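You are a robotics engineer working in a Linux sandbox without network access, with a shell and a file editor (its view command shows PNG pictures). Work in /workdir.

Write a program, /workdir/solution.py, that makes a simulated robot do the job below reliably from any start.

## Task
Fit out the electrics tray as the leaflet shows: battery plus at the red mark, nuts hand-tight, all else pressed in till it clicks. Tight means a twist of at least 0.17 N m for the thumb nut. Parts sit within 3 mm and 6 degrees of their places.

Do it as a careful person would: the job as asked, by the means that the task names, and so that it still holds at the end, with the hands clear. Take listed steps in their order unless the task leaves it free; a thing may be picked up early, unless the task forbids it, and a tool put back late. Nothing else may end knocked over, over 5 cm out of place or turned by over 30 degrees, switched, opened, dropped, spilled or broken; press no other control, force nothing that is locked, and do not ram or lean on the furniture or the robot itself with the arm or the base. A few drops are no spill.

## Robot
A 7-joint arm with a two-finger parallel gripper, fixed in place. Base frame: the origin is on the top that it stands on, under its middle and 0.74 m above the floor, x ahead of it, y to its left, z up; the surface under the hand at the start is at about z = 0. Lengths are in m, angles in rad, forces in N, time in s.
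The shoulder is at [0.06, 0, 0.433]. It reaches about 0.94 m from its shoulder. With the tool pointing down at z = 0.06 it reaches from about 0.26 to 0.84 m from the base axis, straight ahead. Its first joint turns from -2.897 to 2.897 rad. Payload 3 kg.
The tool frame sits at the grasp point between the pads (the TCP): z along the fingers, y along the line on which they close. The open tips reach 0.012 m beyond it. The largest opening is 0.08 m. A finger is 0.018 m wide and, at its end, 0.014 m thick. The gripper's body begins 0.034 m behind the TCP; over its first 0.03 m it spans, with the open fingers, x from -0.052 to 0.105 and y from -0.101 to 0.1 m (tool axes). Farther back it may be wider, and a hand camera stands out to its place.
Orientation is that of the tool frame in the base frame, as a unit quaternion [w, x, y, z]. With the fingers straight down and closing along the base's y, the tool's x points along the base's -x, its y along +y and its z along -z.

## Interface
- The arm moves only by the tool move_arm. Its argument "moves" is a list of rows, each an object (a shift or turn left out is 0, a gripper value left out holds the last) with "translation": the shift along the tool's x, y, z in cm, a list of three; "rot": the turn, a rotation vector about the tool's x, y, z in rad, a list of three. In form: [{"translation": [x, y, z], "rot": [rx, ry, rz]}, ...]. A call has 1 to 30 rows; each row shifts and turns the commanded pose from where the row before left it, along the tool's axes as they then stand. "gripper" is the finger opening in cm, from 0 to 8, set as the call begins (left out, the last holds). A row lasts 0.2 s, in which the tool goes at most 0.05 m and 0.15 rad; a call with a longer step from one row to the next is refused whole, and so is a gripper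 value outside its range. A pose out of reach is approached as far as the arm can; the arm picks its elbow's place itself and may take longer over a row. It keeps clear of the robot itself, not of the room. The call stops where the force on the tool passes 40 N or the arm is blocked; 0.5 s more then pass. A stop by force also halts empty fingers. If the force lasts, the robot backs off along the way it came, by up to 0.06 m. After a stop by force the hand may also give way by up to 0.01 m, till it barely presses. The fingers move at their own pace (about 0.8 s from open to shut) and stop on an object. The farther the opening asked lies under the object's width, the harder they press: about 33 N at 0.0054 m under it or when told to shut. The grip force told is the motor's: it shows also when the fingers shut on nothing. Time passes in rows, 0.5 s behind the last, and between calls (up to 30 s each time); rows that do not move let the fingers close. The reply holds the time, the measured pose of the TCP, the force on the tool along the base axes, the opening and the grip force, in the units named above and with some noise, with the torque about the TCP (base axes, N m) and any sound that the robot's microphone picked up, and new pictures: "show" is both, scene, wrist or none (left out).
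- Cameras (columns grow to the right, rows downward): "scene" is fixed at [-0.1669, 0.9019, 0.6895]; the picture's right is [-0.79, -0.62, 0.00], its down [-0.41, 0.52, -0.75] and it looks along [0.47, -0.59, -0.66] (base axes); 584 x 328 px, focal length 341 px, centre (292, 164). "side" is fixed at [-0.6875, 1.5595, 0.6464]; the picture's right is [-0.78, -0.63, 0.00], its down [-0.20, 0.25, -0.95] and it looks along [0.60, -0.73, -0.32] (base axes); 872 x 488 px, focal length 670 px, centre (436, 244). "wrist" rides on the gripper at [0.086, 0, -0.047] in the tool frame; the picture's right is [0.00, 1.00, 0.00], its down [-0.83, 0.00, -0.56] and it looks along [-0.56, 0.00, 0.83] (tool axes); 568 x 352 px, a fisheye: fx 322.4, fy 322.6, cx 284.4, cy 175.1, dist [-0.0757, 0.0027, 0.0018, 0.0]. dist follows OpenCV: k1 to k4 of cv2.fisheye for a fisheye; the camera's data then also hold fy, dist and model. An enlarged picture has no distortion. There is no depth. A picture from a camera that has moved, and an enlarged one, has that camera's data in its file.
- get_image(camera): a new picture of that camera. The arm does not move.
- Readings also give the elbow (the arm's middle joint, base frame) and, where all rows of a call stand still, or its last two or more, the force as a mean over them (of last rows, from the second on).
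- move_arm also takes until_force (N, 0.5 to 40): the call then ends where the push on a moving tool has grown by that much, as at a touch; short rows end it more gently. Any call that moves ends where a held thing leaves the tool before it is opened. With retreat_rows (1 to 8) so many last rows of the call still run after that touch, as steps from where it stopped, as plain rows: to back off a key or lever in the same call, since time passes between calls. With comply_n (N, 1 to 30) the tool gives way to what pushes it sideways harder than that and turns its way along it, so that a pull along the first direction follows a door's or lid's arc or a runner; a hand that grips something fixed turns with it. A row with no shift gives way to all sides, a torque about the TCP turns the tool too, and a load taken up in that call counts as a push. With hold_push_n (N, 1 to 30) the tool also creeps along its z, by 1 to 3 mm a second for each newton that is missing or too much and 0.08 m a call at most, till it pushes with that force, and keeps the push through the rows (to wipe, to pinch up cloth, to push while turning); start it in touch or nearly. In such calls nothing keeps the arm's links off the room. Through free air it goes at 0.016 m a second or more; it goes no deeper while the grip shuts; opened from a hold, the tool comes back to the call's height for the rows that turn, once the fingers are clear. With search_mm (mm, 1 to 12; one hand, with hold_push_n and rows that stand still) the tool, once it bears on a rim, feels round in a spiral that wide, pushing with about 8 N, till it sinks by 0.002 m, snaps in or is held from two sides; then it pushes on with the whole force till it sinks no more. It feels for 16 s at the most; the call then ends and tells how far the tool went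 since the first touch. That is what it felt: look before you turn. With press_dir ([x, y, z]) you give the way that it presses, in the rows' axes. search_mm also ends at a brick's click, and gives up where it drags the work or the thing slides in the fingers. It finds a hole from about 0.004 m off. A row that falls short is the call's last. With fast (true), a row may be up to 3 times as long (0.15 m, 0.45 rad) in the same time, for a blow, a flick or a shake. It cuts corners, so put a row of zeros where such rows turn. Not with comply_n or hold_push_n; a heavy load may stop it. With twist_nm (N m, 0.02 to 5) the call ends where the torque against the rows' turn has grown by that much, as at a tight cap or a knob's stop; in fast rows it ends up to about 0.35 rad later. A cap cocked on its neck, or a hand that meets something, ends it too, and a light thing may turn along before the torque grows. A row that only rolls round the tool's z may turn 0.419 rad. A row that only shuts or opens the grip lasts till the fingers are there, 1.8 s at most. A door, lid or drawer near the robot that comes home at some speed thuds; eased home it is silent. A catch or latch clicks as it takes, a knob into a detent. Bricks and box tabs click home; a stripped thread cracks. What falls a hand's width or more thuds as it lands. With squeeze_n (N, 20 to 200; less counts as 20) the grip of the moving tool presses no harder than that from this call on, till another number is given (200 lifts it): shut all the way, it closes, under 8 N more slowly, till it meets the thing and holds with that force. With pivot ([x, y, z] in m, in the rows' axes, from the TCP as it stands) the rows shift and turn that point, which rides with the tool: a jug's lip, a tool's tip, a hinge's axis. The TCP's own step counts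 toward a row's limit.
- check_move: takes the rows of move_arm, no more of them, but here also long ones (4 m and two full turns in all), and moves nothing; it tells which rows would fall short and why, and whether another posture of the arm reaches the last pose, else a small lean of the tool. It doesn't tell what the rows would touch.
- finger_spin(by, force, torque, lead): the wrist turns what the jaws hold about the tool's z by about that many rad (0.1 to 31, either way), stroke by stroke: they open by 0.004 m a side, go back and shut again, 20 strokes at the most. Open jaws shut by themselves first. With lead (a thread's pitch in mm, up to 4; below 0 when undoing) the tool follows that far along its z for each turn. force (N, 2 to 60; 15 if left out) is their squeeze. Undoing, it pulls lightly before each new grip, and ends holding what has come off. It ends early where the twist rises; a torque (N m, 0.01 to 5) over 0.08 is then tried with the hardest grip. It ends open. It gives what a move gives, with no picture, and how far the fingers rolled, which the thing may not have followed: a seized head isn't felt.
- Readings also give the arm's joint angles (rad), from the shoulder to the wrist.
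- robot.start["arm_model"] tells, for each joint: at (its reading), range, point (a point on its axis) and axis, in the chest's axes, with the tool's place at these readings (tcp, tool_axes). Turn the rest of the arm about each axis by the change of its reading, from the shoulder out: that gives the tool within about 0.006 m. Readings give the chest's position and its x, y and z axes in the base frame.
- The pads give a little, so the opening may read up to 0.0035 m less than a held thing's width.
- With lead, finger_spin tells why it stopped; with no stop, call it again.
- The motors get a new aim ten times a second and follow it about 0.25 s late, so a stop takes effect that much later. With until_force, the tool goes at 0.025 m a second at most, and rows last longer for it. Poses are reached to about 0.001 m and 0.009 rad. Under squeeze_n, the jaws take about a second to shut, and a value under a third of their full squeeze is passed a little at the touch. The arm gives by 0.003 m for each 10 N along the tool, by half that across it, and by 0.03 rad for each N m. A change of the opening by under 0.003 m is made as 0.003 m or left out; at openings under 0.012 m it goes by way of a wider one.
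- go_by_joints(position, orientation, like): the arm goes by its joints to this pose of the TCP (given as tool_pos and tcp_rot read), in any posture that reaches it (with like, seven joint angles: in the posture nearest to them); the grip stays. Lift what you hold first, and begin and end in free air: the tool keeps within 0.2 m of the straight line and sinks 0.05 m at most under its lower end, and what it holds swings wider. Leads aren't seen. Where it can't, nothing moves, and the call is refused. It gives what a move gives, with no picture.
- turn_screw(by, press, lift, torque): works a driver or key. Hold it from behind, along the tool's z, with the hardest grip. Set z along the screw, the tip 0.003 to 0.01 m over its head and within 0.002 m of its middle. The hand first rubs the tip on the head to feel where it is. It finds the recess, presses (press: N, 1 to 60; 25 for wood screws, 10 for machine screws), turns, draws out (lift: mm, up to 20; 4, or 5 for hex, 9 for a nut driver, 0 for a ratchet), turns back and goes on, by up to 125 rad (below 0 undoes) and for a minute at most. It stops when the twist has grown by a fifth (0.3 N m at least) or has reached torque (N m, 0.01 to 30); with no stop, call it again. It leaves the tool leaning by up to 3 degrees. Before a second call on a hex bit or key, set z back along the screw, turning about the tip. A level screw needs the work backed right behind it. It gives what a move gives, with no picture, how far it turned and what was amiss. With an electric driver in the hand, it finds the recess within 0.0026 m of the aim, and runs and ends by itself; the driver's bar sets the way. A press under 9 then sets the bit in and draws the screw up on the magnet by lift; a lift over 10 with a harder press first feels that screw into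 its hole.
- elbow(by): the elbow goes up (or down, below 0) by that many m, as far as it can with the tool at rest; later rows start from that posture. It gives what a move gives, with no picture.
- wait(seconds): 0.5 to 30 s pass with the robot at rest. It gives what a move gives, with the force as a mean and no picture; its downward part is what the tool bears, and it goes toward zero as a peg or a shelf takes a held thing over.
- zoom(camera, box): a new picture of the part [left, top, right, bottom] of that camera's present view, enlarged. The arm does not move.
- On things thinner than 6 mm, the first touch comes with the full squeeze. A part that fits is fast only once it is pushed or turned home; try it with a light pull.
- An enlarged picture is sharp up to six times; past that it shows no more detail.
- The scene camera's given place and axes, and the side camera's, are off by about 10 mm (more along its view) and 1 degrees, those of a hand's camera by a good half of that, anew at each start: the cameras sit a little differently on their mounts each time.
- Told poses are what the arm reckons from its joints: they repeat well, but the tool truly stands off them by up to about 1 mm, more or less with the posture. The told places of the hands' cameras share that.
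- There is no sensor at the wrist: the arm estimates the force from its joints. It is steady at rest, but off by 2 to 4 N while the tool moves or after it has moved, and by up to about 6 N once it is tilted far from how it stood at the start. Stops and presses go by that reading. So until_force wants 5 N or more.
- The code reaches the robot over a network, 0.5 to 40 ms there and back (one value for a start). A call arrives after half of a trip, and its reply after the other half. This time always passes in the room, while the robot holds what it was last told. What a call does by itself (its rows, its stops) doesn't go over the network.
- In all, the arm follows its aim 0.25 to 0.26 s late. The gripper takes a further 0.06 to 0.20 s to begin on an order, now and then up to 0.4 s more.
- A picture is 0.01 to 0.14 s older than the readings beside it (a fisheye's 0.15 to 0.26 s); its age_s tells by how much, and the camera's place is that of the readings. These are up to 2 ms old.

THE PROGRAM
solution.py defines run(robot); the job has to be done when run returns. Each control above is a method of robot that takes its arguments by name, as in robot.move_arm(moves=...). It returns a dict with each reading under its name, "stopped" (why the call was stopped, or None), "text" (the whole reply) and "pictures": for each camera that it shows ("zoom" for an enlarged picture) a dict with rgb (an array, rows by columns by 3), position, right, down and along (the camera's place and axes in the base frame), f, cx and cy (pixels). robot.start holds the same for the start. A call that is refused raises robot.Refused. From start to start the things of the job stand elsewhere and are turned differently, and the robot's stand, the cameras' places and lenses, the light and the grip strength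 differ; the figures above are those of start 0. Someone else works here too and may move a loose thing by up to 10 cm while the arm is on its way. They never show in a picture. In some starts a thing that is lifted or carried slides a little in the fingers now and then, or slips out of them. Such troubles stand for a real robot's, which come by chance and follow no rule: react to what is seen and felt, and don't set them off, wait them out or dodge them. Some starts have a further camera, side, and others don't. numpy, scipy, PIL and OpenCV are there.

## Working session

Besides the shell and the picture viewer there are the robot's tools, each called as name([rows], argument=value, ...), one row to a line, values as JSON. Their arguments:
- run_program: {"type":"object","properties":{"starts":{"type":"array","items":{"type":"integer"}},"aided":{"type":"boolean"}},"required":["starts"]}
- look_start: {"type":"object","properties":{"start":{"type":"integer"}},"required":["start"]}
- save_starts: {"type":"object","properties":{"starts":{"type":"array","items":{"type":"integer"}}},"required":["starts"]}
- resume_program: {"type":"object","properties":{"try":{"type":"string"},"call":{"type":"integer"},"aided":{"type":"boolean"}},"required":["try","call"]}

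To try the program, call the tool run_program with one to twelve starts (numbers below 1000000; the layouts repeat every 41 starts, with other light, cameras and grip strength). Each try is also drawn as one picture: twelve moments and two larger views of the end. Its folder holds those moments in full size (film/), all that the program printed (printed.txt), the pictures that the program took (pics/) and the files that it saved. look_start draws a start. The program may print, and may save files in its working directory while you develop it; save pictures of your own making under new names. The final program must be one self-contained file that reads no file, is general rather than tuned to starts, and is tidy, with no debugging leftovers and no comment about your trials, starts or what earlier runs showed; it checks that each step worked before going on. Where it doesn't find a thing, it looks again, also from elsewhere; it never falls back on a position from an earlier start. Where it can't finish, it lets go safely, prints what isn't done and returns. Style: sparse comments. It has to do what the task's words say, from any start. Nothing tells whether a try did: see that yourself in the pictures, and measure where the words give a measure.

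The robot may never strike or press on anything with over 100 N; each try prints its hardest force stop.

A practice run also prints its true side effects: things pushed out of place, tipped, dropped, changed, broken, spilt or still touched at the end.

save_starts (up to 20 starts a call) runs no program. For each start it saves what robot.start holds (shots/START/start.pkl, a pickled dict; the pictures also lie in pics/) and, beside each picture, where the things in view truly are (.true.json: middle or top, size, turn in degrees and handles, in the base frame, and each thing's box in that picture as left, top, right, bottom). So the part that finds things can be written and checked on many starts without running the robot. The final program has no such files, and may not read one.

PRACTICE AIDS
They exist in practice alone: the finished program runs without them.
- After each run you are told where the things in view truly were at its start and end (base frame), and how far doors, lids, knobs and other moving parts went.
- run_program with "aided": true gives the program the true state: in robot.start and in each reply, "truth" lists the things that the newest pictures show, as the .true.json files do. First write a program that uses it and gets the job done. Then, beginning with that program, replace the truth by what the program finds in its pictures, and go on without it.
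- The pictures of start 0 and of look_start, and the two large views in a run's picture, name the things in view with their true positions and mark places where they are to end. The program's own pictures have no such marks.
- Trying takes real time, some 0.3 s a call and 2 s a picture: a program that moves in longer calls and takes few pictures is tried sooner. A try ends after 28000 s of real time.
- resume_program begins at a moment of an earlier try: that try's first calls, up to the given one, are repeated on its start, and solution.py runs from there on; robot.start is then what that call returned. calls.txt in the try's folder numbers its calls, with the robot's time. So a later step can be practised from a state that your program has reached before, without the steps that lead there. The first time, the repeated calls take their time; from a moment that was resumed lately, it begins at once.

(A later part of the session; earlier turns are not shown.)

```bash
cd /workdir; cat src/20_arm.py; cat src/50_station.py
```

```text
# ---------------------------------------------------------------- the arm

TIP = 12.0
GIVE = np.array([0.15, 0.15, 0.3])
HAND = (Boxes.span((-21, 21), (-102, 102), (-70, -35))
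        + Boxes.span((-31, 31), (-102, 102), (-118, -70))
        + Boxes.span((-46, 46), (-46, 46), (-165, -112))
        + Boxes.span((-54.5, -20), (-22, 22), (-87, -48.7))
        + Boxes(pose((92.5, 0, -69), rot(1, -0.598)), (13.5, 16, 12.8))
        + Boxes(pose((55, 0, -90), rot(1, -0.45)), (36, 14, 11)))


@functools.lru_cache(4096)
def fingers(shut, opening):
    """The room that the fingers take up between two openings; the tips come first."""
    a, b = shut / 2, opening / 2
    boxes = Boxes()
    for x, inner, outer, z in ((9, 0, 14, (-9, TIP)), (10, 2, 21, (-20, -9)), (10.5, 4, 27, (-36, -20))):
        for side in (-1, 1):
            boxes += Boxes.span((-x, x), (side * (a + inner), side * (b + outer)), z)
    return boxes


def tool(yaw, tilt=0.0):
    """Fingers down; a positive tilt lifts the camera."""
    return rot(2, yaw) @ rot(1, tilt) @ DOWN


def rows_of(move, step):
    """The rows that make a move in a straight line."""
    twist = spin_of(move[:3, :3])
    n = int(max(1, np.ceil(norm(move[:3, 3]) / step), np.ceil(norm(twist) / 0.145)))
    return [{'translation': (spin(-twist * i / n) @ move[:3, 3] / n / 10).tolist(), 'rot': (twist / n).tolist()}
            for i in range(n)]


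class Joints:
    UPPER = np.array([82.5, 0, 316])
    FORE = np.array([-82.5, 0, 384])
    WRIST = np.array([-88.0, 0, 207])

    def __init__(self, start):
        self.lo, self.hi = np.transpose(start['arm_model']['range'])
        self.shoulder = np.array(start['chest position']) * 1000 + (60, 0, 0)

    def chain(self, q):
        q = np.moveaxis(np.asarray(q, float), -1, 0)
        R3 = rot(2, q[0]) @ rot(1, q[1]) @ rot(2, q[2])
        R4 = R3 @ rot(1, q[3])
        R6 = R4 @ rot(2, q[4]) @ rot(1, q[5])
        elbow = self.shoulder + R3 @ self.UPPER
        wrist = elbow + R4 @ self.FORE
        return elbow, wrist, R4, R6, pose(wrist + R6 @ self.WRIST, R6 @ rot(2, q[6]))

    def forward(self, q):
        return self.chain(q)[-1]

    def balls(self, q):
        """Spheres round the forearm and the wrist."""
        elbow, wrist, R4, R6, _ = self.chain(q)
        centres = [elbow] + [wrist - R4[..., 2] * d for d in (300, 220, 150, 80)]
        centres += [wrist + R6 @ v for v in ((0, -45, 0), (0, 45, 0), (-88, 0, 0), (-88, 0, -35))]
        return np.stack(centres, -2), np.array([85, 70, 68, 78, 88, 60, 60, 55, 50])

    def postures(self, T):
        """All joint settings that reach T, sampled along the last joint."""
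        q7 = np.linspace(self.lo[6], self.hi[6], 360)
        R6 = T[:3, :3] @ rot(2, -q7)
        v = T[:3, 3] - R6 @ self.WRIST - self.shoulder
        a, b = norm(self.UPPER), norm(self.FORE)
        with np.errstate(invalid='ignore'):
            q4 = np.arccos(((v * v).sum(1) - a * a - b * b) / (2 * a * b))
            q4 += np.arccos(self.UPPER @ self.FORE / a / b)
            w = rot(1, -q4) @ self.UPPER + self.FORE
            v6 = np.einsum('nji,nj->ni', R6, v)
            q5 = np.arcsin(-v6[:, 1] / w[:, 0])
        q5 = np.stack([q5, np.sign(q5) * PI - q5])
        q6 = (np.arctan2(w[:, 0] * np.cos(q5), w[:, 2]) - np.arctan2(v6[:, 0], v6[:, 2]) + 2) % (2 * PI) - 2
        R3 = R6 @ rot(1, -q6) @ rot(2, -q5) @ rot(1, -q4)
        k = np.array([1, -1])[:, None, None]
        q = np.stack(np.broadcast_arrays(
            np.arctan2(k * R3[..., 1, 2], k * R3[..., 0, 2]), k * np.arccos(np.clip(R3[..., 2, 2], -1, 1)),
            np.arctan2(k * R3[..., 2, 1], -k * R3[..., 2, 0]), q4, q5, q6, q7), -1).reshape(-1, 7)
        return q[self.slack(q) > 0.04]

    def slack(self, q):
        return np.minimum(q - self.lo, self.hi - q).min(-1)

    def strain(self, q):
        tight = np.maximum(0.25 - np.minimum(q - self.lo, self.hi - q), 0)
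        flipped = np.maximum(abs(q[..., 4]) - 1.4, 0) * np.clip((0.45 - q[..., 5]) / 0.3, 0, 1)
        return (0.3 * q[..., 2] ** 2 + (np.sin(q[..., 1]) * np.sin(q[..., 2])) ** 2 + 0.06 * q[..., 4] ** 2
                + 20 * (tight ** 2).sum(-1) + 4 * np.maximum(0.8 - q[..., 3], 0) + 8 * flipped)

    def follow(self, q, T):
        """The posture that the arm slides into from q on a short straight way to T."""
        q = np.array(q, float)
        for _ in range(25):
            F = self.forward(q + np.r_[np.zeros((1, 7)), 1e-4 * np.eye(7)])
            F = np.r_[F, T[None]]
            d = np.c_[(F[1:, :3, 3] - F[0, :3, 3]) / 300, spin_of(F[1:, :3, :3] @ F[0, :3, :3].T)]
            J, error = d[:7].T / 1e-4, d[7]
            if norm(error) < 3e-4:
                return q
            step = J.T @ np.linalg.solve(J @ J.T + 1e-4 * np.eye(6), error)
            q += step * min(1, 0.2 / abs(step).max())
        return None


class Arm:
    """The robot's controls, with poses in the board's frame."""

    def __init__(self, robot):
        self.robot = robot
        self.joints = Joints(robot.start)
        self.base = np.eye(4)
        self.sounds = []
        self.read(robot.start)
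        self.aim = self.told

    @property
    def clicked(self):
        return any('snap' in sound or 'click' in sound for sound in self.sounds)

    @property
    def lost(self):
        return 'left the tool' in self.text

    def read(self, reply):
        w, x, y, z = reply['tcp_rot']
        self.told = pose(np.array(reply['tool_pos']) * 1000, Rotation.from_quat([x, y, z, w]).as_matrix())
        self.q = np.array(reply['joint angles'])
        self.width = reply['grip_width'] * 1000
        self.force = np.array(reply['ft_force'])
        self.torque = reply['wrist_torque'][2]
        self.text = reply['text']
        self.stopped = bool(reply['stopped']) or 'commanded pose' in self.text
        if self.stopped:
            self.aim = self.told
        self.sounds += [line[6:] for line in self.text.split('\n') if line.startswith('heard:')]

    @property
    def T(self):
        return self.base @ self.told

    @property
    def goal(self):
        return self.base @ self.aim

    def line(self, T, step=40.0, **options):
        """Moves straight to T and tells whether it got there without a stop."""
        rows = rows_of(inv(self.goal) @ T, step)
        for first in range(0, len(rows), 30):
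            self.read(self.robot.move_arm(moves=rows[first:first + 30], **options))
            if self.stopped or 'fell short' in self.text:
                self.aim = self.told
                return False
        self.aim = inv(self.base) @ T
        if 'hold_push_n' in options or norm(self.aim[:3, 3] - self.told[:3, 3]) > 14:
            self.aim = self.told
            return False
        R = self.told[:3, :3]
        held_to = shifted(self.told, -R @ (self.force @ R * GIVE))
        if norm(held_to[:3, 3] - self.aim[:3, 3]) > 3:  # near its own body the robot cuts a move short unasked
            self.aim = held_to
        return True

    def nudge(self, by, step=40.0, **options):
        return self.line(shifted(self.goal, by), step, **options)

    def feel(self, T, force=6.0, step=1.5):
        """Moves to T till something is in the way; returns how far it is left short."""
        for _ in range(4):
            before = self.T[:3, 3]
            if self.line(T, step, until_force=force):
                return 0.0
            short = norm(T[:3, 3] - self.T[:3, 3])
            if short < 2.5 or norm(self.T[:3, 3] - before) < 1.2 or not self.stopped or self.lost:
                break
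        return short

    def approach(self, T, way, gap):
        """Comes to gap short of T in stages that take out the arm's own error; returns the pose to aim for."""
        bias = np.zeros(6)
        for far in gap + np.array([6, 3.5, 1.5, 0]):
            if self.feel(moved(shifted(T, way * far), bias), 7, 4) > 1.5:
                return None
            miss = T[:3, 3] - self.T[:3, 3]
            miss = np.r_[miss - way * (miss @ way), spin_of(T[:3, :3] @ self.T[:3, :3].T)]
            if norm(miss[:3]) < 0.35 and norm(miss[3:]) < 0.006:
                break
            bias += 0.8 * miss
        return moved(T, bias)

    def rub(self, path):
        """Follows a way given by poses while pressing down."""
        rows = sum([rows_of(move, 6.5) for move in inv(path[:-1]) @ path[1:]], [{}] * 3)
        for first in range(0, len(rows), 30):
            self.read(self.robot.move_arm(moves=rows[first:first + 30], hold_push_n=7, press_dir=(-self.T[2, :3]).tolist()))
            if self.stopped or 'fell short' in self.text:
                break
        self.aim = self.told

    def grip(self, opening):
        self.read(self.robot.move_arm(moves=[{}], gripper=float(np.clip(opening, 0, 80)) / 10))

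    def twirl(self, angle):
        """Screws down what is between the fingers; returns how far they rolled and whether it turned hard."""
        reply = self.robot.finger_spin(by=angle, force=60, torque=0.25, lead=1)
        self.read(reply)
        self.aim = self.told
        return reply['fingers rolled'], 'the twist at the wrist rose' in self.text or 'too hard' in self.text

    def twist(self):
        """The torque that the shut fingers meet as they roll on a little further."""
        opening, torques = self.width, []
        self.line(self.goal @ pose(R=rot(2, -0.4)))
        self.grip(0)
        for _ in range(10):
            self.line(self.goal @ pose(R=rot(2, 0.04)))
            torques.append(self.torque)
        self.grip(opening)
        return np.median(torques[1:])

    def rest(self, seconds=0.5):
        self.read(self.robot.wait(seconds=seconds))

    def swing(self, q, T=None):
        """Goes by the joints; tells whether the robot took that way."""
        target = self.joints.forward(q) if T is None else inv(self.base) @ T
        x, y, z, w = Rotation.from_matrix(target[:3, :3]).as_quat().tolist()
        try:
            self.read(self.robot.go_by_joints(position=(target[:3, 3] / 1000).tolist(), orientation=[w, x, y, z],
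                                              like=np.asarray(q).tolist()))
        except self.robot.Refused:
            return False
        self.aim = target
        if self.stopped or norm(target[:3, 3] - self.told[:3, 3]) > 6:
            self.aim = self.told
            raise Trouble('the arm was stopped on its way')
        return True


# ---------------------------------------------------------------- moving about and looking

BERTH = 22.0


class Station:
    """The arm and its camera at the bench."""

    def __init__(self, robot):
        self.robot = robot
        self.arm = Arm(robot)
        self.joints = self.arm.joints
        self.lens = robot.start['pictures']['wrist']
        self.mount = inv(self.arm.told) @ View([self.lens], None, 0).mount
        self.correction = np.eye(4)
        self.gains = np.ones(3, np.float32)
        self.fixed = self.scenery = STAND
        self.leaflet = LEAFLET_ANYWHERE
        self.loose = Boxes()
        self.load = Boxes()

    def obstacles(self):
        return self.fixed + self.loose

    def arm_clearance(self, q, obstacles=None):
        centres, radii = self.joints.balls(q)
        obstacles = self.obstacles() if obstacles is None else obstacles
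        return (obstacles.distance(carry(self.arm.base, centres)).min(-1) - radii).min(-1)

    def posture(self, T, also=(), obstacles=None, margin=12):
        """The easiest clear posture at T from which the other poses can be reached, and its strain."""
        to_base = inv(self.arm.base)
        q = self.joints.postures(to_base @ T)
        strain = self.joints.strain(q)
        for _ in range(5):
            if not len(q) or strain.min() > 3:
                break
            best = strain.argmin()
            way = [q[best]]
            for other in also:
                way.append(self.joints.follow(way[-1], to_base @ other))
                if way[-1] is None or self.joints.slack(way[-1]) < 0.04:
                    break
            else:
                if self.arm_clearance(np.array(way), obstacles).min() > margin:
                    return way[-1], float(self.joints.strain(np.array(way)).max())
            keep = abs(q - q[best]).max(1) > 0.35
            q, strain = q[keep], strain[keep]
        return None, np.inf

    def gaps(self, q):
        """The room round the hand and round the arm's links in each posture."""
        movers = fingers(self.arm.width, self.arm.width) + HAND + self.load
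        T = self.arm.base @ self.joints.forward(q)
        return clearance(movers, T, self.obstacles(), BERTH).min(1), np.minimum(self.arm_clearance(q), BERTH)

    def hazard(self, a, b):
        """The cost of swinging between two postures: for passing close to things, and for carrying a load high."""
        length = abs(b - a).max()
        count = 6 + max(14 * length, norm(self.joints.forward(a) - self.joints.forward(b)).sum() / 25)
        q = a + np.linspace(0, 1, int(count))[:, None] * (b - a)
        hand, links = self.gaps(q)
        if hand.min() < min(hand[0], hand[-1], 7) - 1.5 or links.min() < min(links[0], links[-1], 14) - 3:
            return np.inf
        p = self.joints.forward(q)[:, :3, 3]
        chord = np.linspace(p[0], p[-1], 20)
        if norm(p[:, None] - chord).min(1).max() > 170 or p[:, 2].min() < chord[:, 2].min() - 40:
            return np.inf
        due = np.minimum(hand[0] + 0.15 * norm(p - p[0]), hand[-1] + 0.15 * norm(p - p[-1]))
        height = bool(len(self.load.h)) * max(p[:, 2].mean() - 80, 0)
        return 0.5 * (np.minimum(due, BERTH) - hand - 1).clip(0).max() + length * height / 100

    def raised(self, q, height):
        T = self.arm.base @ self.joints.forward(q)
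        if T[2, 3] >= height:
            return q
        outward = unit((T[:3, 3] - self.arm.base[:3, 3]) * (1, 1, 0))
        for out in (0, 50, 110, -60):
            up = self.joints.follow(q, inv(self.arm.base) @ shifted(T, UP * (height - T[2, 3]) + outward * out))
            if up is not None and self.joints.slack(up) > 0.02:
                return up
        return q

    def aside(self, q):
        """The nearest posture level with q from which the hand can rise."""
        for far, heading in [(0, 0), *grid((30, 60, 100, 150), around(8))]:
            side = self.joints.follow(q, shifted(self.joints.forward(q), far * rot(2, heading)[:, 0]))
            if side is not None and self.joints.slack(side) > 0.02:
                if self.hazard(q, side) + self.hazard(side, self.raised(side, 150)) < np.inf:
                    return side
        return q

    def stopovers(self, ends):
        ends = [*map(self.aside, ends), ends.mean(0)]
        stops = [self.raised(end, height) for end in ends for height in (0, 115, 150, 200, 280, 380)]
        for end, (shoulder, elbow) in itertools.product(ends, ((0, 2.1), (-0.45, 2.4))):
            stops += [np.r_[end[0], shoulder, 0, elbow, end[4:]], np.r_[end[0], shoulder, 0, elbow, 0, 1.1, end[6]]]
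        stops = np.unique(stops, axis=0)
        return stops[np.minimum(*self.gaps(stops)) > 5]

    def above(self, q):
        """The posture straight over q, as little higher as gives the hand room to swing, and how much higher it is."""
        ways, lifts = [q], (0, 10, 22, 36, 52, 70)
        for lift in lifts[1:]:
            up = self.joints.follow(ways[-1], shifted(self.joints.forward(q), UP * lift))
            if up is None or self.joints.slack(up) < 0.04:
                break
            ways.append(up)
        room = np.minimum(*self.gaps(np.array(ways)))
        best = np.where(np.cumprod(room > min(room[0], 4) - 0.5), np.minimum(room, 10), -np.inf).argmax()
        return ways[best], lifts[best]

    def route(self, q, barred):
        """The postures on the way to q, which is as low as is safe and has none of the barred legs."""
        stops = np.array([self.arm.q, q])
        if barred or self.hazard(*stops) > 0.8:
            stops = np.r_[stops, self.stopovers(stops)]
        costs = abs(stops[:, None] - stops).max(-1) + 0.5
        for leg in barred:
            costs[np.ix_(*[abs(stops - end).max(1) < 0.2 for end in leg])] = np.inf
        known = set()
        while True:
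            before = dijkstra(np.where(costs < np.inf, costs, 0), indices=0, return_predecessors=True)[1]
            if before[1] < 0:
                raise Trouble('there is no clear way to a place')
            way = [1]
            while way[0] != 0:
                way.insert(0, before[way[0]])
            legs = [leg for leg in zip(way, way[1:]) if leg not in known]
            if not legs:
                return stops[way[1:]]
            for i, j in legs:
                costs[i, j] += self.hazard(stops[i], stops[j])
                known.add((i, j))

    def travel(self, T, q):
        """Goes through free air to T, which the posture q reaches."""
        rise, (q, lift), barred = self.above(self.arm.q)[1], self.above(q), []
        if rise:
            self.arm.nudge(UP * rise, 15)
        while len(barred) < 25:
            way = self.route(q, barred)
            for left, stop in zip(range(len(way))[::-1], way):
                if not self.arm.swing(stop, None if left else shifted(T, UP * lift)):
                    barred.append((self.arm.q, stop))
                    break
            else:
                if not lift or self.arm.line(T, 12):
                    return
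                break
        raise Trouble('the arm found no way to a place')

    def camera(self, T):
        return T @ self.mount @ self.correction

    def zoom(self, boxes):
        self.arm.rest()
        pictures = [self.robot.zoom(camera='wrist', box=box)['pictures']['zoom'] for box in boxes]
        return self.register(View(pictures, self.arm.told, self.arm.width))

    def register(self, view):
        view.T = self.arm.base @ view.mount @ self.correction
        view.gains = self.gains
        view.blockers = fingers(view.opening, view.opening).at(self.arm.base @ view.told)
        return view

    def shoot(self, points, grain=0.5):
        """A view that takes in the points, with pixels of at most about grain mm."""
        p = carry(inv(self.camera(self.arm.T)), points)
        xy = np.clip(p[:, :2] / np.maximum(p[:, 2:], 10), (-0.7, -0.58), (0.7, 0.5))
        lo, extent = xy.min(0), np.maximum(np.ptp(xy, axis=0), 0.05)
        counts = np.ceil(extent / (540 * grain / max(p[:, 2].mean(), 40)))
        half = max(0.525 * (extent / counts).max(), 0.14)
        boxes = []
        for tile in grid(*map(range, counts.astype(int))):
            corners = lo + extent * (tile + 0.5) / counts + half * grid((-1, 1), (-1, 1))
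            theta = np.arctan(norm(corners))
            radius = theta * (1 + self.lens['dist'][0] * theta ** 2) * self.lens['f']
            uv = unit(corners) * radius[:, None] + (self.lens['cx'], self.lens['cy'])
            u, v = np.clip(uv, 0, self.lens['rgb'].shape[1::-1]).round().T
            boxes.append([int(u[:2].max()), int(v[::2].max()), int(u[2:].min()), int(v[1::2].min())])
        view = self.zoom(boxes)
        view.middle = np.mean(points, 0)
        return view

    def relate(self, view, blockers=Boxes()):
        """Sets the view right by the bench's edges in it; returns the correction."""
        patch = Patch(view, view.middle, 600, 'bright', blockers=blockers)
        near, far = (fit(BENCH, [patch], np.eye(4), [spread, spread, 0.8] + [0.002] * 3, reaches, view.middle)
                     for spread, reaches in ((0.8, (2, 1.5, 1, 0.7)), (3, (5, 3.5, 2, 1.2, 0.7))))
        drift = inv(far if support(BENCH, [patch], far)[0] > 1.2 * support(BENCH, [patch], near)[0] + 25 else near)
        view.T, view.blockers = drift @ view.T, view.blockers.at(drift)
        return drift

    def viewpoint(self, target, distance, bearing, slant=0.55, freedom=0.8):
        """A clear pose from which the camera sees the target from about this bearing and slant."""
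        turn, lower, above, far = grid(steps(freedom, 0.2), (0, -0.15, 0.2), (0.15, 0, 0.3), (1, 1.25, 1.55, 2)).T
        R = tool(bearing + turn + PI, 0.6 - slant - lower - above)
        sight = (rot(2, bearing + turn) @ rot(1, slant + lower))[:, :, 2]
        eyes = target + sight * (distance * far)[:, None]
        T = pose(eyes - R @ self.mount[:3, 3], R)
        cost = abs(turn) + 1.5 * abs(lower) + 2 * abs(above - 0.15) + 1.5 * (far - 1)
        obstacles = self.obstacles()
        movers = fingers(self.arm.width, self.arm.width) + HAND + self.load
        cost += 9 * (clearance(movers, T, obstacles, 25).min(1) < 25)
        cost += 2 * obstacles.hide(target + sight * 22, eyes)
        best = (8, None, None)
        for i in np.argsort(cost):
            if cost[i] >= best[0]:
                break
            q, strain = self.posture(T[i], margin=25)
            best = min(best, (cost[i] + strain, T[i], q), key=lambda item: item[0])
        if best[1] is None:
            raise Trouble('no place to look from')
        return best[1:]

    def find_tray(self):
        def overlook(azimuth):
            T = pose(rot(2, azimuth) @ (390, 0, 400), tool(azimuth, 0.45))
            self.travel(T, self.posture(T)[0])

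        if self.arm.T[2, 3] < 330:
            self.arm.nudge(UP * (330 - self.arm.T[2, 3]))
        for azimuth in (0.2, 0.9, -0.6, -1.4, 1.6):
            overlook(azimuth)
            for T in tray_candidates(self.zoom([[0, 0, *self.lens['rgb'].shape[1::-1]]])):
                if 250 < norm(T[:2, 3]) < 700 and T[0, 3] > 0:
                    overlook(np.arctan2(T[1, 3], T[0, 3]))
                    T, share = tray_in(self.shoot(carry(T, TRAY_CORNERS), 1), T)
                    if share > 0.4:
                        return self.set_board(T)
        raise Trouble('the tray was not found')

    def set_board(self, T):
        """T is the board's pose in the robot's frame."""
        middle = carry(T, [TRAY_MIDDLE])[0]
        R = rot(2, np.arctan2(T[1, 0], T[0, 0]))
        self.arm.base = inv(pose((middle - R @ TRAY_MIDDLE) * (1, 1, 0), R))
        self.nominal = self.arm.base
        self.furnish(self.leaflet)

    def furnish(self, leaflet):
        self.leaflet, stand = leaflet, STAND.at(self.nominal)
        self.scenery = stand if leaflet is LEAFLET_ANYWHERE else stand + leaflet
        self.furniture = FITTINGS + ROOM + leaflet + stand
        self.fixed = GROUND + self.furniture

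    def survey(self, turn=0.0, y=20.0):
        """Views of a band along the table, from both sides."""
        views = []
        for x, bearing in ((-330, 0), (-330, PI), (0, PI), (0, 0), (330, PI), (330, 0)):
            try:
                self.travel(*self.viewpoint(np.array([x, y, 10]), 400, bearing + turn, 0.45))
            except Trouble:
                continue
            views.append(self.shoot(grid((x - 200, x + 200), (y - 250, y + 225), [10]), 0.55))
        return views

    def calibrate(self):
        """Finds the camera's true place on the hand and the board's on the table; returns a survey."""
        views, trays = [], []
        for bearing in (-PI / 2, PI, PI / 2, 0, 2.4, -0.8, 0.8, -2.4):
            aside = rot(2, bearing)[:, 1] * 70 * (-1) ** len(views)
            try:
                self.travel(*self.viewpoint(TRAY_MIDDLE + aside, 280, bearing, 0.45, 0.4))
            except Trouble:
                continue
            view = self.shoot(TRAY_CORNERS)
            T, share = tray_in(view, np.eye(4))
            if share > 0.4:
                views.append(view)
                trays.append(inv(view.T) @ T)
            if len(views) == 4:
                break
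        if len(views) < 3:
            raise Trouble('the tray could not be measured')

        def board(x):
            return pose((x[6], x[7], 0), rot(2, x[8]))

        def place(x):
            return inv(self.arm.base @ np.array([view.mount for view in views]) @ moved(np.eye(4), x)) @ board(x)

        def adopt(x):
            self.correction = moved(np.eye(4), x)
            self.set_board(inv(self.arm.base) @ board(x))
            for view in views:
                self.register(view)
            x[6:] = 0

        spread = np.array([6, 6, 12, 0.015, 0.015, 0.015, 30, 30, 0.1])
        probes = TRAY_MIDDLE + grid((-90, 90), (-50, 50), [0])
        x = np.zeros(9)
        for _ in range(3):
            miss = [carry(place(x + d), probes).ravel() for d in np.r_[[0 * x], np.diag(spread * 1e-3)]]
            J, r = np.transpose(miss[1:] - miss[0]) * 1e3, miss[0] - carry(np.array(trays), probes).ravel()
            x += np.linalg.solve(J.T @ J + np.eye(9), -J.T @ r - x / spread) * spread
        adopt(x)
        self.gains = white_balance(views)
        survey = self.survey()
        views += survey
        patches = [Patch(view, view.middle, 600, 'bright') for view in views]
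        adopt(align(BENCH, patches, place, spread, (5, 4, 3, 2, 1.5, 1, 0.7), x))
        self.furnish(leaflet_in(survey))
        return survey
```

```bash
cd /workdir; cat src/45_parts.py; sed -n 1,400p src/30_seeing.py
```

```text
# ---------------------------------------------------------------- the parts

def fuse_shape(shape):
    shape.box(4.55, 19.05, (6.8, 18.5))
    for y in (-4.7, 4.7):
        shape.box(1, 5.3, (-0.25, 6.8), 0, y, toned=False, weight=1.5)
    return shape


def relay_shape(shape):
    shape.box(30, 24, (11, 38), fillet=0.6)
    for x, y in grid((-8, 8), (-7, 7)):
        shape.box(6.3, 0.8, (0, 11), x, y, toned=False, weight=0.7)
    return shape.strokes((-9, 0, 38), (9, 0, 38), EYE[1], UP, 8, 45)


def flasher_shape(shape):
    shape.turned([(28.2, 11), (28.2, 40), (24.2, 42)])
    for x, y in grid((-5.3, 5.3), (-7, 7)):
        shape.box(6, 0.8, (0, 11), x, y, toned=False)
    return shape


def regulator_shape(shape):
    shape.box(22, 22, (0, 14), fillet=0.6).box(42, 42, (14, 28), toned=False, fillet=1.2, faces=False)
    for x in steps(20, 20 / 3):
        first, inner = len(shape.p), abs(x) < 19
        shape.box(2, 42, (28, 38), x, toned=False, fillet=0.3, faces=False)
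        shape.kind[first:] = shape.MARK if inner else shape.CREASE
        shape.weight[first:] *= np.where(shape.t[first:, 2], 1, 0.35 if inner else 0.8)
    return shape


def ignition_shape(shape):
    return shape.box(51.8, 22.2, (14, 54), fillet=1.5).box(30, 14, (0, 14), toned=False, fillet=0.6)


def battery_shape(shape):
    shape.box(113, 38, (0, 85), fillet=1.5)
    for x in (-40, 40):
        shape.ring(16, 85.5, x, -9, weight=2).turned([(8, 85.5), (8, 93)], x, -9)
    shape.face(rot(2, around(6))[:, :, 0] * 6.2 + (-40, -9, 85.5), UP, 2000, False)
    return shape


def bar_shape(shape):
    shape.box(158, 14, (0, 4)).box(48, 14, (4, 12))
    for x, (z, facing) in itertools.product((-70, 70), ((0, -1), (4, 1))):
        shape.ring(7.5, z, x, 0, facing, weight=2)
    return shape


def nut_shape(shape):
    return shape.turned([(21, 0), (21, 3), (24.5, 3), (24.5, 15)]).ring(7, 15).ring(7, 0, facing=-1)


def cap_shape(shape):
    shape.circle(7.8, 10, 0, 0, (1, 0), (1, 0), shape.MARK, False)
    return shape.turned([(15.6, 0), (15.6, 13.7), (13.6, 15)]).ring(9, 0, facing=-1, weight=2)


def cover_shape(shape):
    return shape.box(132, 34, (0, 22.6))


def sphere_points(n):
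    z, a = 1 - (2 * np.arange(n) + 1) / n, np.arange(n) * PI * (3 - np.sqrt(5))
    return rot(2, a) @ rot(1, np.arccos(z))


class Kind:
    """A sort of part. Its fold tells how many turns about its z axis look alike; 0 is round."""

    def __init__(self, name, colour, build, boxes, fold=2, sides=(0, PI / 2), accent='grey'):
        self.name, self.colour, self.accent, self.boxes, self.fold = name, colour, accent, boxes, fold
        self.corners = boxes.corners()
        self.centre = boxes.T[0, :3, 3]
        self.core = boxes.h[0]
        self.round = len(boxes.h) >= 4
        if self.round:
            self.core = self.core[[0, 0, 2]]
            rings = boxes.T[::4, 2, 3, None] + np.outer(boxes.h[::4, 2], (-1, 1))
            self.corners = np.concatenate([rot(2, around(24))[:, :, 0] * r + UP * z
                                           for r, zs in zip(boxes.h[::4, 0], rings) for z in zs])
        self.top = self.centre[2] + self.core[2]
        self.flip = pose(2 * self.centre, rot(0, PI))
        self.radius = norm(self.corners - self.centre).max()
        self.slack = np.clip(self.radius / 8, 2, 4)
        girth = 0.8 * np.sort(boxes.h[0])[1]
        self.shape = build(Shape(np.clip(self.radius / 9, 2, 4), girth))
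        self.rough = build(Shape(np.clip(self.radius / 3.2, 4, 12), girth))
        self.rests = np.array([EYE, rot(0, PI)] + [rot(0, PI / 2) @ rot(2, side) for side in sides])
        turns = around(4 * int(1.2 * self.radius / self.slack + 1))
        self.rolls = turns[:len(turns) // fold if fold else 1]
        self.resting = np.concatenate([rot(2, self.rolls if i < 2 else turns) @ R for i, R in enumerate(self.rests)])
        self.heights = -self.lowest(self.placed(self.resting, np.zeros(3)))

    def leaning(self):
        rolls = around(24)[:24 // self.fold if self.fold else 1]
        return (sphere_points(150)[:, None] @ rot(2, rolls)).reshape(-1, 3, 3)

    def placed(self, R, middle):
        return pose(middle - R @ self.centre, R)

    def middle(self, T):
        return carry(T, [self.centre])[..., 0, :]

    def span(self, line):
        """The part's ends along a line in its frame; the bar is spanned lengthwise at its block."""
        reach = self.corners[:8 if self is BAR and abs(line[0]) > 0.9 else None] @ line
        return np.array([reach.min(), reach.max()])

    def lowest(self, T):
        return carry(T, self.corners)[..., 2].min(-1)


FUSE_BOXES = Boxes.block(5, 19, (7, 19)) + Boxes.block(1, 15, (0, 7))
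FUSES = {amps: Kind('%d A fuse' % amps, colour, fuse_shape, FUSE_BOXES)
         for amps, colour in ((5, 'orange'), (10, 'red'), (15, 'blue'), (20, 'yellow'), (30, 'green'))}
BLADES = Kind('blades', 'grey', fuse_shape, Boxes.block(4.6, 14.7, (0, 7)))
RELAY = Kind('relay', 'black', relay_shape, Boxes.block(30, 24, (11, 38)) + Boxes.block(23, 1, (0, 11), 0, -7)
             + Boxes.block(23, 1, (0, 11), 0, 7))
FLASHER = Kind('flasher', 'orange', flasher_shape, Boxes.drum(28, (11, 42)) + Boxes.drum(19, (0, 11)),
               sides=around(8)[:4])
REGULATOR = Kind('regulator', 'grey', regulator_shape, Boxes.block(42, 42, (14, 38)) + Boxes.block(22, 22, (0, 14)))
IGNITION = Kind('ignition unit', 'blue', ignition_shape, Boxes.block(52, 22, (14, 54)) + Boxes.block(30, 14, (0, 14)))
BATTERY = Kind('battery', 'grey', battery_shape, Boxes.block(113, 38, (0, 85)) + Boxes.block(8, 8, (85, 94), -40, -9)
               + Boxes.block(8, 8, (85, 94), 40, -9), 1, around(4), 'red')
BAR = Kind('bar', 'brass', bar_shape, Boxes.block(48, 14, (0, 12)) + Boxes.block(158, 14, (0, 4)), sides=[0])
NUT = Kind('thumb nut', 'brass', nut_shape, Boxes.drum(24.5, (3, 15)) + Boxes.drum(21, (0, 3)), 0, [0])
RED_CAP, BLACK_CAP = (Kind(name + ' cap', colour, cap_shape, Boxes.drum(16, (0, 15)), 0, [0])
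                      for name, colour in (('red', 'red'), ('black', 'black')))
COVER = Kind('fuse cover', 'grey', cover_shape, Boxes.block(132, 34, (0, 23)), sides=[0])


# ---------------------------------------------------------------- seeing

class Shape:
    """Sample points on the edges and faces of boxes and turned solids.

    Toned samples have the thing's own colour, the others its accent. A face counts as an edge of area / girth.
    Marks, such as lettering, tell poses apart but are too fine to fit a pose to."""
    CREASE, SMOOTH, FLAT, MARK, FACE = range(5)

    def __init__(self, step, girth=0):
        self.step, self.girth = step, girth
        self.solids = Boxes()
        self.p, self.t, self.n1, self.n2, self.out = (np.zeros((0, 3)) for _ in range(5))
        self.kind, self.toned, self.weight, self.fillet = (np.zeros(0) for _ in range(4))

    def add(self, p, **columns):
        self.p = np.r_[self.p, p]
        for name, value in columns.items():
            old = getattr(self, name)
            setattr(self, name, np.r_[old, np.broadcast_to(value, (len(p),) + old.shape[1:])])

    def edge(self, a, b, n1, n2, out, kind, toned, weight=1.0, fillet=0.0):
        length = norm(b - a)
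        n = max(1, int(round(length / self.step)))
        self.add(a + np.outer((np.arange(n) + 0.5) / n, b - a), t=unit(b - a), n1=n1, n2=n2, out=out,
                 kind=kind, toned=toned, weight=weight * length / n, fillet=fillet)

    def face(self, points, normals, area, toned):
        if self.girth:
            self.add(points, t=UP, n1=normals, n2=normals, out=normals, kind=self.FACE, toned=toned,
                     weight=area / self.girth / len(points), fillet=0)

    def spaced(self, length):
        n = max(1, int(length / self.step / 1.3))
        return ((np.arange(n) + 0.5) / n - 0.5) * length

    def box(self, w, d, z, x=0, y=0, toned=True, weight=1.0, fillet=0.0, faces=True):
        box = Boxes.block(w, d, z, x, y)
        c, h = box.T[0, :3, 3], box.h[0] - fillet
        for k, s1, s2 in itertools.product(range(3), (-1, 1), (-1, 1)):
            n1, n2 = s1 * EYE[(k + 1) % 3], s2 * EYE[(k + 2) % 3]
            if h[k] > 0.8:
                middle, half = c + (n1 + n2) * h, EYE[k] * h
                self.edge(middle - half, middle + half, n1, n2, unit(n1 + n2), self.CREASE, toned, weight, fillet)
        for k, side in itertools.product(range(3), (-1, 1)):
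            a, b = 2 * box.h[0, [(k + 1) % 3, (k + 2) % 3]]
            if faces and min(a, b) > 3:
                points = np.roll(grid([side * box.h[0, k]], self.spaced(a), self.spaced(b)), k, 1)
                self.face(c + points, side * EYE[k], a * b * weight, toned)
        self.solids += Boxes(box.T, box.h - 1.1 * fillet)
        return self

    def patch(self, w, h, centre, across=EYE[0], normal=UP, toned=True):
        u, v, c = np.array(across, float), np.cross(normal, across), np.array(centre, float)
        for out, far, side in ((u, w, v * h), (-u, w, v * h), (v, h, u * w), (-v, h, u * w)):
            self.edge(c + (out * far - side) / 2, c + (out * far + side) / 2, normal, normal, out, self.FLAT, toned)
        return self

    def strokes(self, a, b, along, normal, count, weight):
        self.add(np.linspace(a, b, count), t=along, n1=normal, n2=normal, out=np.cross(along, normal),
                 kind=self.MARK, toned=False, weight=2 * weight / count, fillet=0)
        return self

    def circle(self, r, z, x, y, n1, n2, kind, toned, weight=1.0):
        a = around(max(12, int(2 * PI * r / self.step)))
        radial = np.c_[np.cos(a), np.sin(a), 0 * a]
        n1, n2 = (radial * n[0] + UP * n[1] for n in (n1, n2))
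        self.add(radial * r + (x, y, z), t=np.cross(UP, radial), n1=n1, n2=n2,
                 out=radial if kind == self.FLAT else unit(n1 + n2), kind=kind, toned=toned,
                 weight=weight * 2 * PI * r / len(a), fillet=0)

    def ring(self, d, z, x=0, y=0, facing=1, toned=False, weight=1.0):
        self.circle(d / 2, z, x, y, (0, facing), (0, facing), self.FLAT, toned, weight)
        return self

    def turned(self, profile, x=0, y=0, toned=True):
        """A solid of revolution; the profile lists (diameter, z) from the foot up."""
        rz = np.array(profile, float) / (2, 1)
        normals = [(0, -1)] + [unit(np.array([v[1], -v[0]])) for v in np.diff(rz, axis=0)] + [(0, 1)]
        for i, (r, z) in enumerate(rz):
            self.circle(r, z, x, y, normals[i], normals[i + 1], self.CREASE, toned)
        for (r, z0), (r1, z1) in zip(rz, rz[1:]):
            if r == r1:
                self.solids += Boxes.drum(1.84 * r, (z0, z1), x, y)
                for a in around(32):
                    n, n1, n2 = rot(2, a + np.array([0, -PI / 32, PI / 32]))[:, :, 0]
                    self.edge(n * r + (x, y, z0), n * r + (x, y, z1), n1, n2, n, self.SMOOTH, toned)
                radial = rot(2, around(10))[:, :, 0]
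                for z in self.spaced(z1 - z0) + (z0 + z1) / 2:
                    self.face(radial * r + (x, y, z), radial, 2 * PI * r * (z1 - z0) / len(self.spaced(z1 - z0)), toned)
        for (r, z), facing in ((rz[0], -UP), (rz[-1], UP)):
            self.face(rot(2, around(6))[:, :, 0] * 0.7 * r + (x, y, z), facing, PI * r * r, toned)
        return self

    def seen_from(self, eye):
        """Which samples show from the eye (or from each of several), and which lie on the outline."""
        sight = eye[..., None, :] - self.p
        a, b = (sight * self.n1).sum(-1) > 0, (sight * self.n2).sum(-1) > 0
        shown = np.where(self.kind == self.SMOOTH, a != b, a | b)
        index = np.nonzero(shown)
        eyes = np.broadcast_to(eye[..., None, :], sight.shape)[index]
        shown[index] = ~self.solids.hide(self.p[index[-1]], eyes)
        return shown, (a != b) | (self.kind == self.FLAT)


def sample(image, uv):
    uv = uv.astype(np.float32)
    flat = uv.reshape(len(uv), -1, 2)
    return cv2.remap(image, flat, None, cv2.INTER_LINEAR, borderMode=cv2.BORDER_REPLICATE).reshape(
        uv.shape[:-1] + image.shape[2:])


class View:
    """Enlarged wrist pictures from one place, joined into one pinhole picture."""

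    def __init__(self, pictures, told, opening):
        first = pictures[0]
        self.told, self.opening = told, opening
        axes = Rotation.from_matrix(np.transpose([first['right'], first['down'], first['along']])).as_matrix()
        self.mount = pose(np.array(first['position']) * 1000, axes)
        self.f = min(p['f'] for p in pictures)
        frames = np.array([(np.array([[0, 0], p['rgb'].shape[1::-1]]) - (p['cx'], p['cy'])) / p['f']
                           for p in pictures]) * self.f
        corner = frames[:, 0].min(0)
        size = tuple(int(v) for v in np.round(frames[:, 1].max(0) - corner))
        self.c = -corner - 0.5
        total, weight = np.zeros(size[::-1] + (3,), np.float32), np.zeros(size[::-1], np.float32)
        for p, frame in zip(pictures, frames):
            k = self.f / p['f']
            M = np.c_[np.eye(2) * k, frame[0] - corner + 0.5 * k - 0.5]
            ramps = [np.minimum(np.arange(n) + 1, n - np.arange(n)) for n in p['rgb'].shape[:2]]
            w = cv2.warpAffine(np.outer(*ramps).astype(np.float32), M, size)
            total += cv2.warpAffine(p['rgb'], M, size, borderMode=cv2.BORDER_REPLICATE) * w[..., None]
            weight += w
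        self.valid = (weight > 0).astype(np.uint8)
        self.rgb = (total / np.maximum(weight, 1e-6)[..., None] + 0.5).astype(np.uint8)
        self.T, self.middle = self.mount, None
        self.blockers = Boxes()
        self.gains = np.ones(3, np.float32)

    @property
    def eye(self):
        return self.T[:3, 3]

    def pixel(self, points):
        """Pixels of points that are given in the camera's frame."""
        return points[..., :2] / np.maximum(points[..., 2:], 1) * self.f + self.c

    def project(self, points):
        return self.pixel(carry(inv(self.T), points))

    def holds(self, uv):
        size = np.array(self.valid.shape[::-1])
        i = np.clip(uv, 0, size - 1).astype(int)
        return ((uv > 2) & (uv < size - 3)).all(-1) & (self.valid[i[..., 1], i[..., 0]] > 0)

    def on_level(self, uv, z):
        rays = np.c_[(np.reshape(uv, (-1, 2)) - self.c) / self.f, np.ones(np.size(uv) // 2)] @ self.T[:3, :3].T
        return self.eye + rays * ((z - self.eye[2]) / rays[:, 2])[:, None]

    def plan(self, xs, ys, z):
        """The picture laid flat on the level z, and where it is valid."""
        X, Y = np.meshgrid(xs, ys)
        uv = self.project(np.stack([X, Y, np.broadcast_to(z, X.shape)], -1))
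        return sample(self.rgb, uv), self.holds(uv)


HUES = {'red': [(1, 0.55, -0.24)],
        'orange': [(1.6, -0.15, -0.55), (-1, -0.55, 0.3)],
        'yellow': [(-1.5, -1, -0.3), (1, 0, 0.15), (-3, 0, 0.55)],
        'brass': [(-0.6, -1.3, -0.5), (-2, 0, 0.75), (2, 0, 0)],
        'green': [(-0.8, -0.5, -0.25), (-1, 0, -0.08), (0, -1, 0.25)],
        'blue': [(-0.6, 0.7, -0.22)]}
WHEEL = {'red': -0.14, 'orange': -1.08, 'yellow': -1.42, 'green': -2.39, 'blue': 2.19}


def tone(rgb, colour):
    """Above zero where a white-balanced picture has the colour."""
    if colour == 'bright':
        return np.log(rgb.max(-1) + 14)
    level = np.log(rgb + (16 if colour in HUES else 4))
    u, v = level[..., 0] - level[..., 1], level[..., 2] - level[..., 1]
    if colour in HUES:
        return np.clip(np.min([a * u + b * v + c for a, b, c in HUES[colour]], 0), -0.35, 0.6)
    grey = np.maximum(1.6 * (0.14 - np.hypot(u, v)), -0.45)
    return grey if colour == 'grey' else np.maximum(grey, 0.6 * np.minimum(3.5 - level[..., 0], 0.5))


def belief(tones):
    return np.clip(0.5 + tones * 5, 0, 1)


class Patch:
    """The piece of a view round one thing, at a fixed number of mm to a pixel."""
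    BINS, FINE = 8, 2048

    def __init__(self, view, centre, radius, colour, grain=0.3, blockers=Boxes(), accent='grey'):
        self.view = view
        self.blockers = view.blockers + blockers
        middle = carry(inv(view.T), [centre])[0]
        scale = middle[2] / view.f / grain
        scale = scale if scale < 0.9 else 1.0
        half = radius * view.f * norm(middle) / middle[2] ** 2
        size = view.rgb.shape[1::-1]
        lo = np.clip(view.pixel(middle) - half, 0, np.subtract(size, 40)).astype(int)
        hi = np.maximum(np.clip(view.pixel(middle) + half, 0, size).astype(int), lo + 40)
        rgb = view.rgb[lo[1]:hi[1], lo[0]:hi[0]] * view.gains
        rgb = cv2.GaussianBlur(cv2.resize(rgb, None, fx=scale, fy=scale, interpolation=cv2.INTER_AREA), (0, 0), 0.7)
        self.f, self.c = view.f * scale, (view.c + 0.5 - lo) * scale - 0.5
        self.grain = middle[2] / self.f
        tones = tone(rgb, colour)
        self.image = np.dstack([(v * self.FINE).astype(np.int16) for v in (np.log(rgb + 14), tones)])
        self.beliefs = np.dstack([(belief(v) * 255).astype(np.uint8) for v in (tone(rgb, accent), tones)])
        self.maps = {}

    def pixel(self, points):
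        return points[..., :2] / np.maximum(points[..., 2:], 1) * self.f + self.c

    def outline(self, shape, M, index, rim):
        """Camera-frame points, outward picture normals and weights of samples; M takes the shape to the camera."""
        R = np.swapaxes(M[..., :3, :3], -1, -2)
        p, t, out = shape.p[index] @ R + M[..., None, :3, 3], shape.t[index] @ R, shape.out[index] @ R
        across = np.cross(t, unit(p))
        n = unit(across) * np.where((across * out).sum(-1) < 0, -1, 1)[..., None]
        lit = 0.35 + 0.65 * np.maximum(out @ self.view.T[2, :3], 0)
        weight = np.where(shape.kind[index] == shape.FACE, abs((out * unit(p)).sum(-1)) * lit,
                          norm(across) * np.where(rim & (shape.toned[index] > 0), 1, 0.5))
        p = p + np.where(rim[..., None], n, out) * shape.fillet[index][:, None]
        return p, unit(n[..., :2]), weight * shape.weight[index]

    def showing(self, shape, M, faces):
        shown, rim = shape.seen_from(inv(M)[:3, 3])
        index = np.nonzero(shown & ((shape.kind == shape.FACE) == faces))[0]
        p, n, weight = self.outline(shape, M, index, rim[index])
        uv = self.pixel(p)
        keep = ((uv > 1) & (uv < np.array(self.image.shape[1::-1]) - 2)).all(-1) & self.view.holds(self.view.pixel(p))
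        if len(self.blockers.h) and len(p):
            keep &= ~self.blockers.hide(carry(self.view.T, p), self.view.eye, 0.4)
        return index[keep], p[keep], n[keep], weight[keep], rim[index][keep]

    def marks(self, shape, M, reach):
        """For each edge sample that shows, the nearest good edge along its normal."""
        index, p, n, weight, rim = self.showing(shape, M, False)
        if len(index) < 2:
            return None
        span = max(1, int(round(reach / self.grain)))
        s = np.arange(-span - 2, span + 3)
        line = self.pixel(p)[:, None] + n[:, None] * s[:, None]
        along = n[:, None, ::-1] * (1, -1)
        profile = np.mean([sample(self.image, line + along * k) for k in (-1.5, 0, 1.5)], 0) / self.FINE
        slope = (profile[:, 2:] - profile[:, :-2]) / 2
        plain, toned = norm(slope[..., :3]), -slope[..., 3]
        signed = (rim & (shape.toned[index] > 0))[:, None]
        strength = np.where(signed, np.maximum(0.4 * plain + toned, 0), plain)
        left, mid, right = strength[:, :-2], strength[:, 1:-1], strength[:, 2:]
        quality = mid ** 2 / (mid ** 2 + 0.03 ** 2) * ((mid >= left) & (mid >= right))
        best = (quality * np.sqrt(mid / mid.max(1, keepdims=True).clip(1e-6))
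                * np.exp(-0.7 * (s[2:-2] / span) ** 2)).argmax(1)
        a, b, c, quality = (v[np.arange(len(p)), best] for v in (left, mid, right, quality))
        offset = s[2:-2][best] + np.clip(0.5 * (c - a) / np.maximum(2 * b - a - c, 1e-6), -0.5, 0.5)
        return dict(p=carry(inv(M), p), n=n, at=(self.pixel(p) * n).sum(1) + offset, mm=p[:, 2] / self.f,
                    offset=offset, quality=quality, weight=weight, firm=shape.kind[index] != shape.MARK)

    def edges(self, r):
        """Maps of edges by direction, spread over r pixels: plain ones, and ones where the tone falls."""
        gx, gy = (cv2.Sobel(self.image, cv2.CV_32F, *d, scale=0.125 / self.FINE) for d in ((1, 0), (0, 1)))
        disc = cv2.getStructuringElement(cv2.MORPH_ELLIPSE, (2 * r + 1, 2 * r + 1))

        def layer(e, energy, faint):
            m = (e / (energy + 1e-6)) ** 4 * e / (e + faint ** 2)
            m = cv2.GaussianBlur(cv2.dilate(cv2.GaussianBlur(m, (0, 0), 0.8), disc), (0, 0), 0.6 * r)
            return (m * 250 + 0.5).astype(np.uint8)

        ways = rot(2, around(2 * self.BINS))[:, :2, 0].astype(np.float32)
        xx, xy, yy = ((a[..., :3] * b[..., :3]).sum(2) for a, b in ((gx, gx), (gx, gy), (gy, gy)))
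        plain = [layer(c * c * xx + 2 * c * s * xy + s * s * yy, xx + yy, 0.04) for c, s in ways[:self.BINS]]
        gx, gy = gx[..., 3].copy(), gy[..., 3].copy()
        return plain, [layer(np.maximum(-c * gx - s * gy, 0) ** 2, gx ** 2 + gy ** 2, 0.06) for c, s in ways]

    def evidence(self, slack):
        """Maps, in hundredths, for plain edges, for the outline and for colours; slack is the leeway in mm."""
        if slack not in self.maps:
            r = max(1, int(round(slack / self.grain * 0.6)))
            plain, toned = self.edges(r)
            dull, busy = (np.mean(maps, 0, np.float32) for maps in (plain, toned))
            layers = itertools.chain(
                (0.4 * (m - 0.5 * dull) - 15 for m in plain * 2),
                (0.2 * (m - 0.5 * dull) + 0.32 * (t - 0.5 * busy) - 20 for m, t in zip(plain * 2, toned)),
                (m * (80 / 255) - 35 for m in cv2.GaussianBlur(self.beliefs, (0, 0), 0.6 * r).transpose(2, 0, 1)))
            uv = np.indices(dull.shape, np.float32)[::-1].transpose(1, 2, 0)
            valid = self.view.holds((uv - self.c) * self.view.f / self.f + self.view.c)
            valid[[0, -1]] = valid[:, [0, -1]] = False
            self.maps = {slack: np.array([np.rint(m * valid).astype(np.int8) for m in layers])}
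        return self.maps[slack]

    def sweep(self, shape, poses, shifts, slack):
        """The evidence for every pose at every shift."""
        if len(poses) > 120:
            return np.concatenate([self.sweep(shape, half, shifts, slack) for half in np.array_split(poses, 2)])
        maps = self.evidence(slack)
        _, rows, columns = maps.shape
        M = inv(self.view.T) @ poses
        shown, rim = shape.seen_from(inv(M)[:, :3, 3])
        p, n, weight = self.outline(shape, M, slice(None), rim)
        toned = shape.toned > 0
        layer = np.round(np.arctan2(n[..., 1], n[..., 0]) * self.BINS / PI).astype(int) % (2 * self.BINS)
        layer = np.where(shape.kind == shape.FACE, 4 * self.BINS + toned, layer + 2 * self.BINS * (rim & toned))
        owner = np.nonzero(shown)[0]
        x, y, z = np.ascontiguousarray(p[shown].T, np.float32)
        layer, weight = (layer[shown] * rows * columns).astype(np.int32), weight[shown] / 100
        scores = np.zeros((len(poses), len(shifts)), np.float32)
        for j, (dx, dy, dz) in enumerate((shifts @ self.view.T[:3, :3]).astype(np.float32)):
            k = np.float32(self.f) / np.maximum(z + dz, 1)
            u = np.clip((x + dx) * k + np.float32(self.c[0] + 0.5), 0, columns - 1).astype(np.int32)
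            v = np.clip((y + dy) * k + np.float32(self.c[1] + 0.5), 0, rows - 1).astype(np.int32)
            scores[:, j] = np.bincount(owner, maps.take(layer + v * columns + u) * weight, len(poses))
        return scores


def align(shape, patches, place, spread, reaches, x=None):
    """Adjusts the numbers x, each expected within its spread, till the shape's edges meet the pictures'.

    place(x) gives the shape's pose in each patch's camera frame."""
    spread = np.array(spread, float)
    x = np.zeros(len(spread)) if x is None else np.array(x, float)
    for reach in reaches:
        found = [(i, patch, patch.marks(shape, M, reach)) for i, (patch, M) in enumerate(zip(patches, place(x)))]
        found = [item for item in found if item[2]]
        if not found:
            break

        def misses(x):
            M = place(x)
            return np.concatenate([((patch.pixel(carry(M[i], m['p'])) * m['n']).sum(1) - m['at']) * m['mm']
                                   for i, patch, m in found])

        trust = np.concatenate([m['quality'] * m['weight'] * m['firm'] for _, _, m in found]) / 8
        r = misses(x)
        J = np.transpose([(misses(x + d) - r) * 1e3 for d in np.diag(spread * 1e-3)])
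        step = np.zeros(len(x))
        for sigma in np.maximum(reach * np.array([1, 0.5, 0.35, 0.25]), 0.12):
            w = trust / sigma ** 2 / (1 + ((r + J @ step) / sigma) ** 2) ** 1.5
            step = np.linalg.solve(J.T * w @ J + np.eye(len(x)), -(J.T * w @ r) - x / spread)
        x = x + step * spread
    return x


def fit(shape, patches, T, spread, reaches, centre=np.zeros(3)):
    cameras = inv(np.array([patch.view.T for patch in patches]))
    return moved(T, align(shape, patches, lambda x: cameras @ moved(T, x, centre), spread, reaches), centre)


def support(shape, patches, T):
    """How much of the shape the pictures confirm at this pose, and how much of it should show."""
    good = due = 0.0
    for patch in patches:
        M = inv(patch.view.T) @ T
        m = patch.marks(shape, M, 0.9)
        if m:
            good += (m['weight'] * m['quality'] / (1 + (m['offset'] * m['mm'] / 0.6) ** 4)).sum()
            due += m['weight'].sum()
        index, p, _, weight, _ = patch.showing(shape, M, True)
        if len(index):
            beliefs = sample(patch.beliefs, patch.pixel(p)[:, None])[:, 0] / 255
            good += weight @ np.where(shape.toned[index], beliefs[:, 1], beliefs[:, 0])
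            due += weight.sum()
    return good, due


def off_colour(shape, patches, T, colour):
    """Whether the faces that show are clearly nearer to another colour of the wheel."""
    levels = []
    for patch in patches:
        index, p = patch.showing(shape, inv(patch.view.T) @ T, True)[:2]
        if len(index):
            levels += list(sample(patch.image, patch.pixel(p)[:, None])[shape.toned[index] > 0, 0] / patch.FINE)
    if len(levels) < 5:
        return False
    hue = np.median(np.array(levels) @ (1, -1, 0, 0)) + 1j * np.median(np.array(levels) @ (0, -1, 1, 0))
    off = {name: abs(np.angle(hue * np.exp(-1j * angle))) for name, angle in WHEEL.items()}
    return abs(hue) > 0.3 and off[colour] > min(off.values()) + 0.12


def snugness(shape, patch, T, tolerance):
    """How much of the shape's edges lies within the tolerance of the picture's, and how much should show."""
    m = patch.marks(shape, inv(patch.view.T) @ T, 2 * tolerance)
    if not m:
        return 0.0, 0.0
    return (m['weight'] * m['quality'] / (1 + (m['offset'] * m['mm'] / tolerance) ** 2)).sum(), m['weight'].sum()


def grid(*axes):
    return np.array(list(itertools.product(*axes)), float)


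def steps(reach, step):
    return np.arange(-round(reach / step), round(reach / step) + 1) * step
```

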